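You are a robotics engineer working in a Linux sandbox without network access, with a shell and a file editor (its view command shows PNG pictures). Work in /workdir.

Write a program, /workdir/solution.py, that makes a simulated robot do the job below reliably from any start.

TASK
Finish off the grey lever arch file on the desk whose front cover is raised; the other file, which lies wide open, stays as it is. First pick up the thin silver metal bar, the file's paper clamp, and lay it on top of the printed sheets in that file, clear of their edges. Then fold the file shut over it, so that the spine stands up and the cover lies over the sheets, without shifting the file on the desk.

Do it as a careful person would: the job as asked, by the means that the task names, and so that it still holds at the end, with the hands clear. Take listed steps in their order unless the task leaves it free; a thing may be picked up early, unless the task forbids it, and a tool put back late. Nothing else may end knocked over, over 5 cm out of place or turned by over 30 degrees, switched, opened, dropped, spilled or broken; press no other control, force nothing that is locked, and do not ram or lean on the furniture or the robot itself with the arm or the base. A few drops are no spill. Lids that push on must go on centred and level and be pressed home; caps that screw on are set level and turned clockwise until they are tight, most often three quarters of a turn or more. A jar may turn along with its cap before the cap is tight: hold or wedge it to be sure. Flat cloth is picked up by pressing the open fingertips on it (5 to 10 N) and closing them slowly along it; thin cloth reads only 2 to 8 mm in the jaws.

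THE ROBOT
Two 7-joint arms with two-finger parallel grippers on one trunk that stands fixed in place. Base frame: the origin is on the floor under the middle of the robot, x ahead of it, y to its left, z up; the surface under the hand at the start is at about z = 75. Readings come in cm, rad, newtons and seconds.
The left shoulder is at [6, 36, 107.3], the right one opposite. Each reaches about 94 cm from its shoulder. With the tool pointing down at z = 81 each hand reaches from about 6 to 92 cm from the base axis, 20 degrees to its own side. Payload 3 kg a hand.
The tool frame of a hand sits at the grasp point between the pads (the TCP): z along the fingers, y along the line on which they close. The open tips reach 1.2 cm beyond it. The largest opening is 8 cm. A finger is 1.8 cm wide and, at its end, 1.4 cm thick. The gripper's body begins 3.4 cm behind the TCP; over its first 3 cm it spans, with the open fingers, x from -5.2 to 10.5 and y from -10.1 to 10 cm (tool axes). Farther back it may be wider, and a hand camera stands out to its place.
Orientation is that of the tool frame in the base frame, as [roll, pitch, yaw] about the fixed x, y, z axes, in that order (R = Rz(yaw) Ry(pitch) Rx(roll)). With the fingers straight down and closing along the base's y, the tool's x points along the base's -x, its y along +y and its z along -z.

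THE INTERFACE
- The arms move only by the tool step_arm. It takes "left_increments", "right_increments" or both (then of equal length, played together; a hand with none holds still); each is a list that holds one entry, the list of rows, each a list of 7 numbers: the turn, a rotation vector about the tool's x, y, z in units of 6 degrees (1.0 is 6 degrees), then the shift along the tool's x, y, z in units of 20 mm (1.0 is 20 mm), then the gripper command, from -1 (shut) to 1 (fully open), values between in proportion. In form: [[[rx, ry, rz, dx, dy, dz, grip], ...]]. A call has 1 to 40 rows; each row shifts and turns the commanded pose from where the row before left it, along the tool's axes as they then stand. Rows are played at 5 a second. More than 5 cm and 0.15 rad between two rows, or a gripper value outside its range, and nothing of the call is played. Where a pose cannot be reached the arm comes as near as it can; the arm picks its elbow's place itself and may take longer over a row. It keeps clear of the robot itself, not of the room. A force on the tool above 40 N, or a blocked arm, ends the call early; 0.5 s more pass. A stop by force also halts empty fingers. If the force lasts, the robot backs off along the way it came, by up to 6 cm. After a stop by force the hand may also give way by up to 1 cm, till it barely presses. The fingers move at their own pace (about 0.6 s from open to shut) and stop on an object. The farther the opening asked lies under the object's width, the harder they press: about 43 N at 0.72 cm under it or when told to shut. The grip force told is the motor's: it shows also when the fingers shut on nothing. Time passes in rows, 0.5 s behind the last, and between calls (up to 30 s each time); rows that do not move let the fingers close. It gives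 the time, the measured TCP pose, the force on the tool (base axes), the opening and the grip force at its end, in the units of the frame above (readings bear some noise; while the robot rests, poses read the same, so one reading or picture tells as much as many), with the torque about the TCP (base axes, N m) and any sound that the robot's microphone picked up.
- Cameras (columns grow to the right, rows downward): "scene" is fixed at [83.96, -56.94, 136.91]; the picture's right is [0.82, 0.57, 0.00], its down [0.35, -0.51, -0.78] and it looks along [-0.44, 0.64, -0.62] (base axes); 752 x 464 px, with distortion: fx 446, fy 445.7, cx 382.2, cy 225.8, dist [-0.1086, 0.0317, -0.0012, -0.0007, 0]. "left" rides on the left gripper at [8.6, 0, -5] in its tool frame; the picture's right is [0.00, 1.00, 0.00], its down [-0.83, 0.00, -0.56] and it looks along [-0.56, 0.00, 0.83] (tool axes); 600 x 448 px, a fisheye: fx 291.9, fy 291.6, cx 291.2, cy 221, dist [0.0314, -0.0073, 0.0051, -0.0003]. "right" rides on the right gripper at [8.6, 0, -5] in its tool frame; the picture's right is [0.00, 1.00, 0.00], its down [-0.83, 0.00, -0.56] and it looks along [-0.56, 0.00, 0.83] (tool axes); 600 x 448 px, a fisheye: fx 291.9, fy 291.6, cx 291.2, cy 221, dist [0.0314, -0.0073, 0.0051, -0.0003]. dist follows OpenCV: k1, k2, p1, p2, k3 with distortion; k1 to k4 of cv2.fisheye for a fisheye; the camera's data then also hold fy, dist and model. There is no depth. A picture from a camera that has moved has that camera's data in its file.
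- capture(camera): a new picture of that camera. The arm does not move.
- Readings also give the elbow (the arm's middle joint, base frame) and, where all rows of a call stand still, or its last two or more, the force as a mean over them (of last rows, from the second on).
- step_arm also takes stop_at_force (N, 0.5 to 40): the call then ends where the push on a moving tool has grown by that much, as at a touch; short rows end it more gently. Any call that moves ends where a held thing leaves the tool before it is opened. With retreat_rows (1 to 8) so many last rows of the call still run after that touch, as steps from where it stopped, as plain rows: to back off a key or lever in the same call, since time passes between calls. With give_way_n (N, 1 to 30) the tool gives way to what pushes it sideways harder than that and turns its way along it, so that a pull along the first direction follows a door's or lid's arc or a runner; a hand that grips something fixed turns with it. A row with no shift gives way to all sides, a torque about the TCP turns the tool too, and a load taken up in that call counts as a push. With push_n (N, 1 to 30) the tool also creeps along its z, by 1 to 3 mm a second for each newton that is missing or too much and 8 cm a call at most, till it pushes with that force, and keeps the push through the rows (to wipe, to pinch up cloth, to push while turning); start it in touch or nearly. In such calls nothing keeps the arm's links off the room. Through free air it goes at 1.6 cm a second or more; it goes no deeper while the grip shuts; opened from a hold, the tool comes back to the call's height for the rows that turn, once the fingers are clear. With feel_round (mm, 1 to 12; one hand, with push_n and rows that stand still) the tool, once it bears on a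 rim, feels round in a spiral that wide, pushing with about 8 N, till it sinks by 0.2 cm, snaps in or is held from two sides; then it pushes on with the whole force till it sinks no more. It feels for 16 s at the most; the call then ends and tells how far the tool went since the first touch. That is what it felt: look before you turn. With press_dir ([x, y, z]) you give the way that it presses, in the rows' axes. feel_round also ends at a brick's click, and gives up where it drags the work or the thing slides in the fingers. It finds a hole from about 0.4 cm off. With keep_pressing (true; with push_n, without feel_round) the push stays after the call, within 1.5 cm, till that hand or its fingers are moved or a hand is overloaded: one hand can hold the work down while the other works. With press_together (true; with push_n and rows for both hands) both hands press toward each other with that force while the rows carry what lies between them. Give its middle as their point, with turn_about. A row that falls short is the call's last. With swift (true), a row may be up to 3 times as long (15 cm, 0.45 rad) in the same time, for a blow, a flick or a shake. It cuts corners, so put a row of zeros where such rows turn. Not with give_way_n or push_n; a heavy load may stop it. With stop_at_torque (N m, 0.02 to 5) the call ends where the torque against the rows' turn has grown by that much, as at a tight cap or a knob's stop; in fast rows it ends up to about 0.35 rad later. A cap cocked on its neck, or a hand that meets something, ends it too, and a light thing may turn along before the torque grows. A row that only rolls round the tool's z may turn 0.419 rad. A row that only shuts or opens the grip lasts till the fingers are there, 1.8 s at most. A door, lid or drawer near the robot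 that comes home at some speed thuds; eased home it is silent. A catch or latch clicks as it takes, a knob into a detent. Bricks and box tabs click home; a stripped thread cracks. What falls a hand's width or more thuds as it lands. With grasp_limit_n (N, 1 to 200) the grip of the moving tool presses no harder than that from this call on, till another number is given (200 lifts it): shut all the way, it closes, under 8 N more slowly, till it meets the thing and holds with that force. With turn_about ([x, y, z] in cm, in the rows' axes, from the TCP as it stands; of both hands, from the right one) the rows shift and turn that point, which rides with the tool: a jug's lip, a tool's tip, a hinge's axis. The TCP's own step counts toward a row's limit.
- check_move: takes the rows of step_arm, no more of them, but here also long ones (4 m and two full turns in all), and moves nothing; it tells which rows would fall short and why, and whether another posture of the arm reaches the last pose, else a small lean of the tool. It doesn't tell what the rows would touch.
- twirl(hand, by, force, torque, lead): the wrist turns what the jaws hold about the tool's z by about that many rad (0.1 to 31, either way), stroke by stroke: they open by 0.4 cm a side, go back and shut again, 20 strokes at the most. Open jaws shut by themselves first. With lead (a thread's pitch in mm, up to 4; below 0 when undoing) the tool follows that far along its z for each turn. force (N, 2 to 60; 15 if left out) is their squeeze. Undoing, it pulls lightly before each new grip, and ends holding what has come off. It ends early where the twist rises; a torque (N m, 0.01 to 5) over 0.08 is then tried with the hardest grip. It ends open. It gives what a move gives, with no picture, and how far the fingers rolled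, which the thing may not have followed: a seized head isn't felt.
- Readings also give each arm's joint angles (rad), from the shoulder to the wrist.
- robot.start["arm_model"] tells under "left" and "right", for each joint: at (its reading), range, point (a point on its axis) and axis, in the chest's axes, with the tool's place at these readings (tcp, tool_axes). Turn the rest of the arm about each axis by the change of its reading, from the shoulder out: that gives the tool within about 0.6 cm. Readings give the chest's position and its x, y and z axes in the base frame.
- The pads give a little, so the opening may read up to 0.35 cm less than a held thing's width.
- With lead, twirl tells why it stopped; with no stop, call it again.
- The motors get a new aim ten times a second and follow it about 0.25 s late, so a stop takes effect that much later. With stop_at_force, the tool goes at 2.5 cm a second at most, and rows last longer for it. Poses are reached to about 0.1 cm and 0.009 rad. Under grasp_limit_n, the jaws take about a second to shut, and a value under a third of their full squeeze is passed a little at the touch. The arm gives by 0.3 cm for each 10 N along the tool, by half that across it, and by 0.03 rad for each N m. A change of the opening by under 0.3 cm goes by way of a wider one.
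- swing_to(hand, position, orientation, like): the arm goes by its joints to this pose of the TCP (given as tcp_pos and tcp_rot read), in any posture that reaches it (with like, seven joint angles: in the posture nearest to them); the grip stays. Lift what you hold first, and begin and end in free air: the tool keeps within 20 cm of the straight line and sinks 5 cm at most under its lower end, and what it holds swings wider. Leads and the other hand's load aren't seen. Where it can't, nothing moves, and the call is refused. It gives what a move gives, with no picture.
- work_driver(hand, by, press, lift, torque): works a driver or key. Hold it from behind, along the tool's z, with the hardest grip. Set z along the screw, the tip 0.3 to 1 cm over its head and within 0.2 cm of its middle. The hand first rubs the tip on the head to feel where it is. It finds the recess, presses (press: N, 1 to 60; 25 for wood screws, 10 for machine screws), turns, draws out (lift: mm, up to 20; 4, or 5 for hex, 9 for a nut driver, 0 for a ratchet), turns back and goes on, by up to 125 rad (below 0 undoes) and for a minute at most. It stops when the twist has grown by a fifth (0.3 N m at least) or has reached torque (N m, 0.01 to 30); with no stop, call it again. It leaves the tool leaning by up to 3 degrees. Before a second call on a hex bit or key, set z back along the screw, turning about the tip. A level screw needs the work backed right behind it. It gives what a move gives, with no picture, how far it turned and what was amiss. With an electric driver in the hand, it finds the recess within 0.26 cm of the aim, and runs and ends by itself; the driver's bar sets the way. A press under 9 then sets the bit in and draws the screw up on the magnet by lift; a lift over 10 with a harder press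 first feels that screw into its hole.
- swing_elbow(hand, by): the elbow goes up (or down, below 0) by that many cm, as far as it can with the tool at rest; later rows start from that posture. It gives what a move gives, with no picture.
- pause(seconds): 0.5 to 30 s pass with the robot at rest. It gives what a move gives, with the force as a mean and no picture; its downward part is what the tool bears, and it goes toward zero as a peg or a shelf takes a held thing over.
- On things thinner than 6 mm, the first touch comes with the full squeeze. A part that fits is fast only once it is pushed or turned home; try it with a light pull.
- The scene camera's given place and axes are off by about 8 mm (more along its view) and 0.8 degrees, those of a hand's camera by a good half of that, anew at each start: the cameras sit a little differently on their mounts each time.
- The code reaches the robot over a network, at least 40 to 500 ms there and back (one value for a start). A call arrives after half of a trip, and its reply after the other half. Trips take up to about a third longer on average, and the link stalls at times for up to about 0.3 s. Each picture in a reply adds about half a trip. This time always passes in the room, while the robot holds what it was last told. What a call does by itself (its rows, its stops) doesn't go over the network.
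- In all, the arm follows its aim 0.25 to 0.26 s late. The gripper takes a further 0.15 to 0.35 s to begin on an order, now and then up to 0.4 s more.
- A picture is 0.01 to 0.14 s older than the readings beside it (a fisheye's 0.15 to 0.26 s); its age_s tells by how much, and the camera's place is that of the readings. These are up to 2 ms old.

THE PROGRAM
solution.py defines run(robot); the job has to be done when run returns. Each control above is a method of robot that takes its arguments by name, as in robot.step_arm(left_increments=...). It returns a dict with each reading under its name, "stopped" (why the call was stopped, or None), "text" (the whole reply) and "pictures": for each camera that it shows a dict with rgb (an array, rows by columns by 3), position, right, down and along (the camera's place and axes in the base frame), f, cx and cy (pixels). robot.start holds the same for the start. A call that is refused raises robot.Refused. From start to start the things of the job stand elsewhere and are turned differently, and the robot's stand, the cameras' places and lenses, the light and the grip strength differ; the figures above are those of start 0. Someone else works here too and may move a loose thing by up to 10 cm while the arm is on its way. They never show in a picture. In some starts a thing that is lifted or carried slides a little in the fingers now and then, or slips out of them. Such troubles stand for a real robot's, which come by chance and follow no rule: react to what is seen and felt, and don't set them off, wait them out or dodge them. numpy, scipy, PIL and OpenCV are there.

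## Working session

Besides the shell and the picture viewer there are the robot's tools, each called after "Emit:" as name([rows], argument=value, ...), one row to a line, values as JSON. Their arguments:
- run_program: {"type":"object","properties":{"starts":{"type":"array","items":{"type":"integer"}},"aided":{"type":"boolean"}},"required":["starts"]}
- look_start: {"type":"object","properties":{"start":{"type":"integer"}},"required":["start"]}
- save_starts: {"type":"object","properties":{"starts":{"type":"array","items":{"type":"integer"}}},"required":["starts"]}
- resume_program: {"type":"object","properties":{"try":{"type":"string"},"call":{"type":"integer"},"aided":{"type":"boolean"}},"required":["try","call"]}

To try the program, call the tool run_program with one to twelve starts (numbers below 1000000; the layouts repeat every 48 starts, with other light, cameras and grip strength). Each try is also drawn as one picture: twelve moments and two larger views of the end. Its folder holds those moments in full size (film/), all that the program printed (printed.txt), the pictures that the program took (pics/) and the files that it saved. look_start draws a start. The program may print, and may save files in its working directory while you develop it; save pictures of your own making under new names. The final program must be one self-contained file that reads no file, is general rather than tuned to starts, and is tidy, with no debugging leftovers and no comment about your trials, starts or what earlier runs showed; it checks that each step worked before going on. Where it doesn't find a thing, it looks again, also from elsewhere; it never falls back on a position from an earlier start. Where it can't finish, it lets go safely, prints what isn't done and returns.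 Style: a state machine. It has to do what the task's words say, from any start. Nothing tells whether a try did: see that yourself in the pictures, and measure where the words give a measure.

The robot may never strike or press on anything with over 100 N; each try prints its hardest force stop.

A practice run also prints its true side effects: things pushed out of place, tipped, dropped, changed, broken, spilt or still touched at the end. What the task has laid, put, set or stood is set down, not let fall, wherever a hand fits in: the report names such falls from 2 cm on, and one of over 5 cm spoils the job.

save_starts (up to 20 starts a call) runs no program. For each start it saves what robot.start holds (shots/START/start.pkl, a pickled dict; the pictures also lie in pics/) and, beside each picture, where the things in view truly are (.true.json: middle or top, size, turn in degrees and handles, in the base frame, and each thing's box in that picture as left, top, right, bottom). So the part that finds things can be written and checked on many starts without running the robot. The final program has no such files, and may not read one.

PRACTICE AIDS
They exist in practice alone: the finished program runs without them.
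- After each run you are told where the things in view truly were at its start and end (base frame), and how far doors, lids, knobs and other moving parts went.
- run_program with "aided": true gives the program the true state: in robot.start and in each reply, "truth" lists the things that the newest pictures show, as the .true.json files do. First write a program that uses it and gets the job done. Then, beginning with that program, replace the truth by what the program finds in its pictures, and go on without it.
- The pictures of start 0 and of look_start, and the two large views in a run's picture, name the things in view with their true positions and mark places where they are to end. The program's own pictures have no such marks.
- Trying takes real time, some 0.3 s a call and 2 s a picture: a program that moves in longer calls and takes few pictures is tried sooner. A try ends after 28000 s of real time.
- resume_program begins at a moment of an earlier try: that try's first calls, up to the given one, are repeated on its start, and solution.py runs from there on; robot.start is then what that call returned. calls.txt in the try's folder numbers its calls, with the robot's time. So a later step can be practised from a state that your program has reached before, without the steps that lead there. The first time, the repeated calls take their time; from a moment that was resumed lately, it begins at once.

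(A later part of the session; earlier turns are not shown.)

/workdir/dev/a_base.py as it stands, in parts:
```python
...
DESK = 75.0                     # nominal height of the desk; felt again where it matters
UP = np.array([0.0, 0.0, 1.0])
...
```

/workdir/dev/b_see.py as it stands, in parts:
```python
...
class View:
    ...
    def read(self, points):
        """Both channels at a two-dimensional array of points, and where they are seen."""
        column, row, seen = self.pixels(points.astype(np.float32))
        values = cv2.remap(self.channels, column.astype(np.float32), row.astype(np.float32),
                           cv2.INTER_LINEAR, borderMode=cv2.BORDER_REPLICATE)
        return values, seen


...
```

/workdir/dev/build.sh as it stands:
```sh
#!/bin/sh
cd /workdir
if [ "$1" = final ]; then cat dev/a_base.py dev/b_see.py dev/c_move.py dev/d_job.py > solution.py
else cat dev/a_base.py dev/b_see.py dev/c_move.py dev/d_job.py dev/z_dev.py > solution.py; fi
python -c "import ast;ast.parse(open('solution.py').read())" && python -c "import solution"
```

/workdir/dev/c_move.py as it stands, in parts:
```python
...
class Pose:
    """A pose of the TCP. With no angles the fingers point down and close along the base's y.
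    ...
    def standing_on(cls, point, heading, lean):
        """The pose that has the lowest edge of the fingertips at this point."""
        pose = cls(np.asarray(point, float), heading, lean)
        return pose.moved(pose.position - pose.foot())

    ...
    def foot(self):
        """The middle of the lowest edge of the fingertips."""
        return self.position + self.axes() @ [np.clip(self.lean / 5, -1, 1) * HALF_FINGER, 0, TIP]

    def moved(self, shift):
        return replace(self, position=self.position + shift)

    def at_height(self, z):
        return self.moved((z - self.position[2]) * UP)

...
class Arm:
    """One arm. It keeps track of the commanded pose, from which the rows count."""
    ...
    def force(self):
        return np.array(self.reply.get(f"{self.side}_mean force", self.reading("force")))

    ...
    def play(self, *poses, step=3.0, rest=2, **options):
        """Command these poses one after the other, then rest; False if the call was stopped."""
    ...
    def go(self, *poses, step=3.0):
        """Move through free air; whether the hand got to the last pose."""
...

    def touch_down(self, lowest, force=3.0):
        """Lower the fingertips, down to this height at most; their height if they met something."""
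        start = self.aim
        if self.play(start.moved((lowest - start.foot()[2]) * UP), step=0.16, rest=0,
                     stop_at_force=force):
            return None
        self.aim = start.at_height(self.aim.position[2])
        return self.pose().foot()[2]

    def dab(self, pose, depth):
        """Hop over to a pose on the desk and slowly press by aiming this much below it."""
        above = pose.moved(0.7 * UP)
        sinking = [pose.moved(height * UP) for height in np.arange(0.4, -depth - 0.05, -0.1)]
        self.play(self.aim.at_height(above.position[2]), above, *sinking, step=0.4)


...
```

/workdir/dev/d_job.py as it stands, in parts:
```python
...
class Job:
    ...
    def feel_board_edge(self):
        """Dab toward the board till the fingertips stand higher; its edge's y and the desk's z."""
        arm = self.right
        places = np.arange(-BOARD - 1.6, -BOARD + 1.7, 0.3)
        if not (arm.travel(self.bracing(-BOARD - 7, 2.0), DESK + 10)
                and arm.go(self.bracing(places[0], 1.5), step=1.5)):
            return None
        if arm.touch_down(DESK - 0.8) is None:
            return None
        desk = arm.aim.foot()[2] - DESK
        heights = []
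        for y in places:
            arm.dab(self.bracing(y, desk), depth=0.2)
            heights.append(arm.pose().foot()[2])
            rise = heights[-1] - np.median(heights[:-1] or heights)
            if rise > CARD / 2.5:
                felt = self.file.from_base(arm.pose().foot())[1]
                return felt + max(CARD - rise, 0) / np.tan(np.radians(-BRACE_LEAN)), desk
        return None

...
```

```bash
cd /workdir && cp solution.py tmp/solution_013.py && cat dev/a_base.py dev/b_see.py dev/c_move.py > solution.py && cat >> solution.py <<'EOF'

def run(robot):
    arm = Arm(robot, "right")
    p0 = arm.pose(); print(p0, p0.foot())
    rng = np.random.default_rng(0)
    arm.go(arm.aim.moved(1.0*UP))
    for lean in (-40,):
        n = 0
        for i in range(120):
            pt = np.array([57.3 + rng.uniform(-3, 3), -26 + rng.uniform(-3, 0), 75.0])
            pose = Pose.standing_on(pt, -90.5 + rng.uniform(-1, 1), lean)
            arm.play(arm.aim.at_height(77.3), pose.moved(0.7*UP), rest=0)
            arm.dab(pose, 0.2)
            if arm.reply['stopped']:
                n += 1
                print(i, arm.reply['stopped'])
        print(lean, n)
    arm.go(arm.aim.moved(5.0*UP))
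EOF
```

```text
(no output)
```

Emit:
resume_program(try="013_start35", call=35)

```text
start 35: the program ran to its end; ended at 561 s after 243 calls; force stops 1, the hardest at 40 N; side effects: none; picture: runs/014_start35/film.png
truly, at the start (base frame, cm): paper compressor bar middle [82.8, -19.0, 75.2], turned 6.0 degrees; voucher file posts top [57.0, -8.8, 75.3], turned -90.0 degrees; voucher file spine middle [57.4, 9.6, 75.1], turned to 0.0 degrees (shut 90.0, open 0.0); voucher file cover middle [57.0, 8.7, 88.7], turned to 108.0 degrees (shut 101.0, open 0.0); voucher file arches middle [57.0, 3.6, 78.7], turned to -0.0 degrees (shut 0.0, open 25.0); voucher file lever middle [53.9, 2.1, 76.8], turned to -0.0 degrees (shut 0.0, open 68.0); cash voucher middle [57.5, -8.0, 75.4], its own corners [[42.9, 1.7, 75.3], [42.6, -19.3, 75.3], [72.3, -19.7, 75.3], [72.6, 1.3, 75.3]], 100% lying open; cash voucher middle [56.9, -7.8, 75.3], its own corners [[42.0, 1.7, 75.3], [42.1, -19.3, 75.3], [71.8, -19.2, 75.3], [71.7, 1.8, 75.3]], 100% lying open; cash voucher middle [57.2, -7.7, 75.3], its own corners [[42.5, 2.0, 75.3], [42.2, -19.0, 75.3], [71.9, -19.4, 75.3], [72.2, 1.6, 75.3]], 100% lying open; voucher file middle [57.0, -8.1, 77.6], turned -90.0 degrees; compressor bar near jaw middle [82.9, -20.1, 75.6], slid to 0.06 (shut 0.0, open -0.2); compressor bar far jaw middle [82.7, -18.0, 75.6], slid to 0.06 (shut 0.0, open -0.2)
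truly, at the end (base frame, cm): voucher file spine middle [57.4, 7.2, 78.5], turned to 70.7 degrees (shut 90.0, open 0.0); cash voucher middle [57.5, -8.0, 75.4], its own corners [[42.9, 1.8, 75.3], [42.6, -19.2, 75.3], [72.3, -19.7, 75.3], [72.6, 1.3, 75.3]], 100% lying open; cash voucher middle [56.9, -7.8, 75.3], its own corners [[42.0, 1.7, 75.3], [42.1, -19.3, 75.3], [71.8, -19.2, 75.3], [71.7, 1.8, 75.3]], 100% lying open; cash voucher middle [57.2, -7.7, 75.3], its own corners [[42.5, 2.0, 75.3], [42.2, -19.0, 75.3], [71.9, -19.4, 75.3], [72.2, 1.6, 75.3]], 100% lying open; voucher file middle [57.0, -8.1, 77.6], turned -90.0 degrees; voucher file cover middle [57.0, -5.9, 82.2], turned to 107.7 degrees (shut 101.0, open 0.0)
truly, parts that move: voucher file spine turns from 90 (shut) to 0 (open) degrees: 0 at the start, 0 to 70.7 on the way, 70.7 at the end; voucher file cover turns from 101 (shut) to 0 (open) degrees: 108 at the start, 107.7 to 108 on the way, 107.7 at the end; voucher file arches turns from 0 (shut) to 25 (open) degrees: -0 at the start, -0 to -0 on the way, -0 at the end; voucher file lever turns from 0 (shut) to 68 (open) degrees: -0 at the start, -0 to -0 on the way, -0 at the end; compressor bar near jaw slides from 0 (shut) to -2 (open) mm: 0.6 at the start, 0.6 to 0.6 on the way, 0.6 at the end; compressor bar far jaw slides from 0 (shut) to -2 (open) mm: 0.6 at the start, 0.6 to 0.6 on the way, 0.6 at the end; bill file lever turns from 0 (shut) to 68 (open) degrees: -0 at the start, -0 to -0 on the way, -0 at the end; bill file spine turns from 90 (shut) to 0 (open) degrees: 0 at the start, 0 to 0 on the way, 0 at the end
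Pose(position=array([ 57.32, -24.01,  76.52]), heading=np.float64(-90.7904712981308), lean=np.float64(-39.87786254110531), roll=np.float64(0.023339230104653715)) [ 57.32157467 -23.93130213  75.0220667 ]
24 stopped in row 10 (right hand): the force on the tool passed its limit at 40 N (the readings are from after the stop); the commanded pose is now the measured one
-40 1
```

```bash
cd /workdir && cat dev/a_base.py dev/b_see.py dev/c_move.py > solution.py && cat >> solution.py <<'EOF'

def run(robot):
    import re
    arm = Arm(robot, "right")
    rng = np.random.default_rng(0)
    arm.go(arm.aim.moved(1.0*UP))
    for lean, step, depth, count in ((-40, 0.3, 0.3, 25), (-40, 0.16, 0.3, 40), (-30, 0.3, 0.3, 25), (0, 0.3, 0.3, 15)):
        out = []
        for i in range(count):
            pt = np.array([57.3 + rng.uniform(-3, 3), -28 + rng.uniform(-3, 0), 75.0])
            pose = Pose.standing_on(pt, -90.5 + rng.uniform(-1, 1), lean)
            arm.play(arm.aim.at_height(77.5), pose.moved(1.0*UP), rest=1)
            arm.play(pose.moved(-depth*UP), step=step, rest=1)
            if arm.reply['stopped']:
                out.append(re.search(r'at (\d+) N', arm.reply['stopped']).group(1))
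        print(lean, step, count, out)
    arm.go(arm.aim.moved(5.0*UP))
EOF
```

```text
(no output)
```

Emit:
resume_program(try="013_start35", call=35)

```text
start 35: the program ran to its end; ended at 450 s after 213 calls; force stops 2, the hardest at 40 N; side effects: none; picture: runs/015_start35/film.png
truly, at the start (base frame, cm): paper compressor bar middle [82.8, -19.0, 75.2], turned 6.0 degrees; voucher file posts top [57.0, -8.8, 75.3], turned -90.0 degrees; voucher file spine middle [57.4, 9.6, 75.1], turned to 0.0 degrees (shut 90.0, open 0.0); voucher file cover middle [57.0, 8.7, 88.7], turned to 108.0 degrees (shut 101.0, open 0.0); voucher file arches middle [57.0, 3.6, 78.7], turned to -0.0 degrees (shut 0.0, open 25.0); voucher file lever middle [53.9, 2.1, 76.8], turned to -0.0 degrees (shut 0.0, open 68.0); cash voucher middle [57.5, -8.0, 75.4], its own corners [[42.9, 1.7, 75.3], [42.6, -19.3, 75.3], [72.3, -19.7, 75.3], [72.6, 1.3, 75.3]], 100% lying open; cash voucher middle [56.9, -7.8, 75.3], its own corners [[42.0, 1.7, 75.3], [42.1, -19.3, 75.3], [71.8, -19.2, 75.3], [71.7, 1.8, 75.3]], 100% lying open; cash voucher middle [57.2, -7.7, 75.3], its own corners [[42.5, 2.0, 75.3], [42.2, -19.0, 75.3], [71.9, -19.4, 75.3], [72.2, 1.6, 75.3]], 100% lying open; voucher file middle [57.0, -8.1, 77.6], turned -90.0 degrees; compressor bar near jaw middle [82.9, -20.1, 75.6], slid to 0.06 (shut 0.0, open -0.2); compressor bar far jaw middle [82.7, -18.0, 75.6], slid to 0.06 (shut 0.0, open -0.2)
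truly, at the end (base frame, cm): voucher file spine middle [57.4, 6.9, 78.6], turned to 78.2 degrees (shut 90.0, open 0.0); cash voucher middle [57.5, -7.9, 75.4], its own corners [[42.9, 1.8, 75.3], [42.6, -19.2, 75.3], [72.3, -19.7, 75.3], [72.6, 1.3, 75.3]], 100% lying open; voucher file middle [57.0, -8.0, 77.6], turned -90.0 degrees; voucher file cover middle [57.0, -6.7, 81.6], turned to 103.4 degrees (shut 101.0, open 0.0)
truly, parts that move: voucher file spine turns from 90 (shut) to 0 (open) degrees: 0 at the start, 0 to 78.2 on the way, 78.2 at the end; voucher file cover turns from 101 (shut) to 0 (open) degrees: 108 at the start, 103.4 to 108 on the way, 103.4 at the end; voucher file arches turns from 0 (shut) to 25 (open) degrees: -0 at the start, -0 to -0 on the way, -0 at the end; voucher file lever turns from 0 (shut) to 68 (open) degrees: -0 at the start, -0 to -0 on the way, -0 at the end; compressor bar near jaw slides from 0 (shut) to -2 (open) mm: 0.6 at the start, 0.6 to 0.6 on the way, 0.6 at the end; compressor bar far jaw slides from 0 (shut) to -2 (open) mm: 0.6 at the start, 0.6 to 0.6 on the way, 0.6 at the end
-40 0.3 25 ['40', '40']
-40 0.16 40 []
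-30 0.3 25 []
0 0.3 15 []
```

```bash
cd /workdir && python - <<'EOF'
s=open('dev/c_move.py').read()
s=s.replace('''    def touch_down(self, lowest, force=3.0):
        """Lower the fingertips, down to this height at most; their height if they met something."""
        start = self.aim
        if self.play(start.moved((lowest - start.foot()[2]) * UP), step=0.16, rest=0,
                     stop_at_force=force):''','''    def touch_down(self, lowest, force=3.0, step=0.16):
        """Lower the fingertips, down to this height at most; their height if they met something."""
        start = self.aim
        if self.play(start.moved((lowest - start.foot()[2]) * UP), step=step, rest=0,
                     stop_at_force=force):''')
s=s.replace("np.arange(0.4, -depth - 0.05, -0.1)]","np.arange(0.4, -depth - 0.01, -0.05)]")
open('dev/c_move.py','w').write(s)
s=open('dev/d_job.py').read()
s=s.replace("        if arm.touch_down(DESK - 0.8) is None:","        if arm.touch_down(DESK - 0.8, step=0.06) is None:")
open('dev/d_job.py','w').write(s)
EOF
cat dev/a_base.py dev/b_see.py dev/c_move.py > solution.py && cat >> solution.py <<'EOF'

def run(robot):
    arm = Arm(robot, "right")
    rng = np.random.default_rng(1)
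    arm.go(arm.aim.moved(1.0*UP))
    n = 0; F = []
    for i in range(300):
        if i % 10 == 0:
            pt = np.array([57.3 + rng.uniform(-4, 4), -29 + rng.uniform(-3, 0), 75.0]); h = -90.5 + rng.uniform(-1, 1)
            arm.play(arm.aim.at_height(77.5), Pose.standing_on(pt + UP, h, -40), rest=0)
        pt = pt + [0, 0.3, 0]
        arm.dab(Pose.standing_on(pt, h, -40), 0.2)
        F.append([arm.pose().foot()[2], arm.force()[2]])
        if arm.reply['stopped']:
            n += 1
            print(i, arm.reply['stopped'][:90])
    F = np.array(F); print(n, F.mean(0), F.std(0), F.min(0), F.max(0))
    arm.go(arm.aim.moved(5.0*UP))
EOF
```

```text
(no output)
```

Emit:
resume_program(try="013_start35", call=35)

```text
start 35: the program ran to its end; ended at 1449 s after 333 calls; force stops 0; side effects: none; picture: runs/016_start35/film.png
truly, at the start (base frame, cm): paper compressor bar middle [82.8, -19.0, 75.2], turned 6.0 degrees; voucher file posts top [57.0, -8.8, 75.3], turned -90.0 degrees; voucher file spine middle [57.4, 9.6, 75.1], turned to 0.0 degrees (shut 90.0, open 0.0); voucher file cover middle [57.0, 8.7, 88.7], turned to 108.0 degrees (shut 101.0, open 0.0); voucher file arches middle [57.0, 3.6, 78.7], turned to -0.0 degrees (shut 0.0, open 25.0); voucher file lever middle [53.9, 2.1, 76.8], turned to -0.0 degrees (shut 0.0, open 68.0); cash voucher middle [57.5, -8.0, 75.4], its own corners [[42.9, 1.7, 75.3], [42.6, -19.3, 75.3], [72.3, -19.7, 75.3], [72.6, 1.3, 75.3]], 100% lying open; cash voucher middle [56.9, -7.8, 75.3], its own corners [[42.0, 1.7, 75.3], [42.1, -19.3, 75.3], [71.8, -19.2, 75.3], [71.7, 1.8, 75.3]], 100% lying open; cash voucher middle [57.2, -7.7, 75.3], its own corners [[42.5, 2.0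, 75.3], [42.2, -19.0, 75.3], [71.9, -19.4, 75.3], [72.2, 1.6, 75.3]], 100% lying open; voucher file middle [57.0, -8.1, 77.6], turned -90.0 degrees; compressor bar near jaw middle [82.9, -20.1, 75.6], slid to 0.06 (shut 0.0, open -0.2); compressor bar far jaw middle [82.7, -18.0, 75.6], slid to 0.06 (shut 0.0, open -0.2)
truly, at the end (base frame, cm): voucher file spine middle [57.6, 7.6, 78.4], turned to 70.3 degrees (shut 90.0, open 0.0); cash voucher middle [57.8, -7.7, 75.4], its own corners [[43.2, 2.0, 75.3], [42.8, -19.0, 75.3], [72.5, -19.5, 75.3], [72.9, 1.5, 75.3]], 100% lying open; cash voucher middle [57.4, -7.5, 75.3], its own corners [[42.7, 2.2, 75.3], [42.4, -18.8, 75.3], [72.1, -19.1, 75.3], [72.4, 1.9, 75.3]], 100% lying open; cash voucher middle [57.4, -7.4, 75.3], its own corners [[42.3, 1.8, 75.3], [42.7, -19.2, 75.3], [72.4, -18.6, 75.3], [72.0, 2.3, 75.3]], 100% lying open; voucher file middle [57.3, -7.8, 77.6], turned -90.0 degrees; voucher file cover middle [57.3, -5.5, 82.2], turned to 107.9 degrees (shut 101.0, open 0.0)
truly, parts that move: voucher file spine turns from 90 (shut) to 0 (open) degrees: 0 at the start, 0 to 78.3 on the way, 70.3 at the end; voucher file cover turns from 101 (shut) to 0 (open) degrees: 108 at the start, 103.4 to 108 on the way, 107.9 at the end; voucher file arches turns from 0 (shut) to 25 (open) degrees: -0 at the start, -0 to -0 on the way, -0 at the end; voucher file lever turns from 0 (shut) to 68 (open) degrees: -0 at the start, -0 to -0 on the way, -0 at the end; compressor bar near jaw slides from 0 (shut) to -2 (open) mm: 0.6 at the start, 0.6 to 0.6 on the way, 0.6 at the end; compressor bar far jaw slides from 0 (shut) to -2 (open) mm: 0.6 at the start, 0.6 to 0.6 on the way, 0.6 at the end
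0 [75.06752694  5.9427    ] [0.10646876 3.14532167] [74.9920667  1.31     ] [75.39239462 15.47      ]
```

View /workdir/runs/016_start35/film.png

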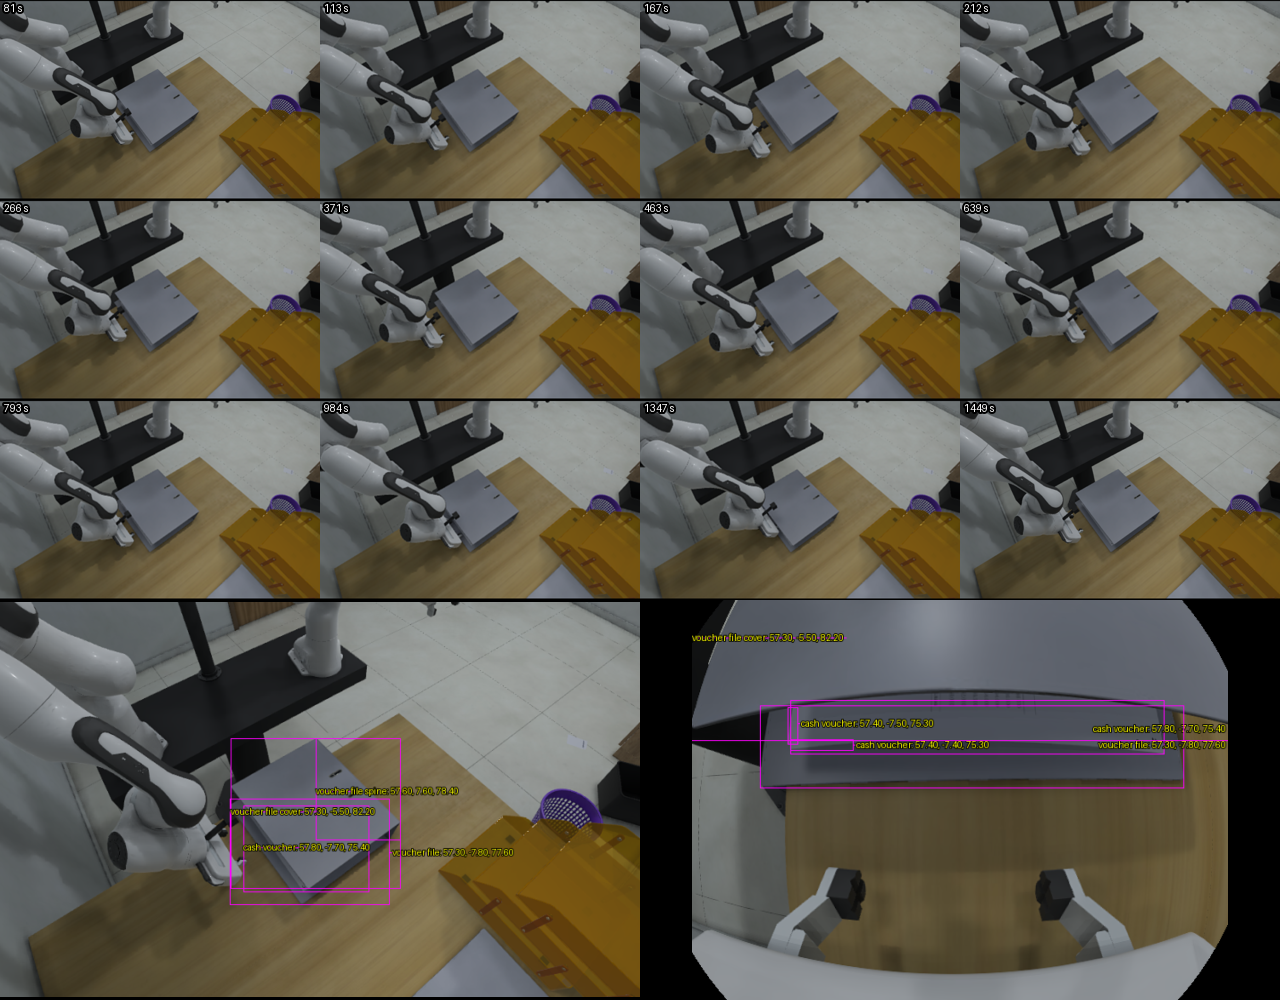

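```bash
cd /workdir && grep -rhoi "the force on the tool changed by as much[^\"]*" runs --include=*.txt | awk '{print length($0) " " $0}' | sort -n | tail -1 | cut -c1-500; for s in 13 14 15 17 18 19 20 25 35; do echo $s $(sed -n '/== push_spine/,/feel_board_edge/p' runs/013_start$s/log.txt | grep -o "err \[[^,]*, [^,]*" | awk '{printf "%s ", $3}') '|' $(grep -A1 feel_board_edge runs/013_start$s/log.txt | tail -1 | grep -o "err.*"); done
```

```text
130 the force on the tool changed by as much as was asked; the commanded pose now lies on the row's line, as far along as the tool got
13 0.0 -0.05 -0.1 -0.03 -0.02 -0.01 0.05 0.04 0.1 | err [0.06, 0.13, 0.66, 0.13, -0.11, -0.02] w 7.99 f [-2.3, -1.8, 17.8]
14 0.25 0.14 0.1 0.1 0.06 0.16 0.19 | err [0.1, 0.09, 0.52, -0.08, 0.18, -0.21] w 7.93 f [-2.8, -1.6, 17.5]
15 -0.02 -0.13 -0.03 -0.01 0.04 0.11 0.14 0.06 0.05 0.17 | err [0.08, 0.19, 0.67, 0.18, 0.01, -0.02] w 7.98 f [-2.8, -0.7, 17.7]
17 0.12 0.14 0.01 0.06 0.09 0.08 0.08 0.12 | err [-0.07, 0.14, 0.54, 0.01, -0.11, 0.02] w 8.0 f [-1.6, -1.6, 13.5]
18 -0.08 -0.11 0.08 0.04 0.07 0.07 0.06 0.1 | err [0.01, 0.26, 0.66, -0.07, 0.01, 0.03] w 8.0 f [-3.3, -0.3, 13.9]
19 -0.01 0.01 -0.03 -0.03 -0.02 0.03 0.07 0.04 | err [0.02, 0.02, 0.46, -0.16, 0.01, -0.49] w 7.99 f [-2.1, -2.4, 15.2]
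20 0.08 -0.04 -0.02 -0.04 -0.01 0.01 0.03 0.04 0.13 0.1 0.15 | err [-0.01, 0.18, 0.63, -0.02, 0.01, 0.03] w 8.0 f [-3.1, 0.2, 18.6]
25 -0.01 0.17 0.05 0.08 0.12 0.03 0.09 0.09 0.16 | err [0.19, 0.08, 0.51, -0.22, -0.11, -0.21] w 7.96 f [-1.9, -2.9, 14.8]
35 0.04 0.06 -0.01 0.03 0.05 0.0 0.05 0.12 -0.01 0.09 | err [0.03, 0.15, 0.62, -0.63, 0.01, -0.44] w 7.97 f [-3.3, -0.1, 20.5]
```

```bash
cd /workdir && dev/build.sh
```

```text
(no output)
```

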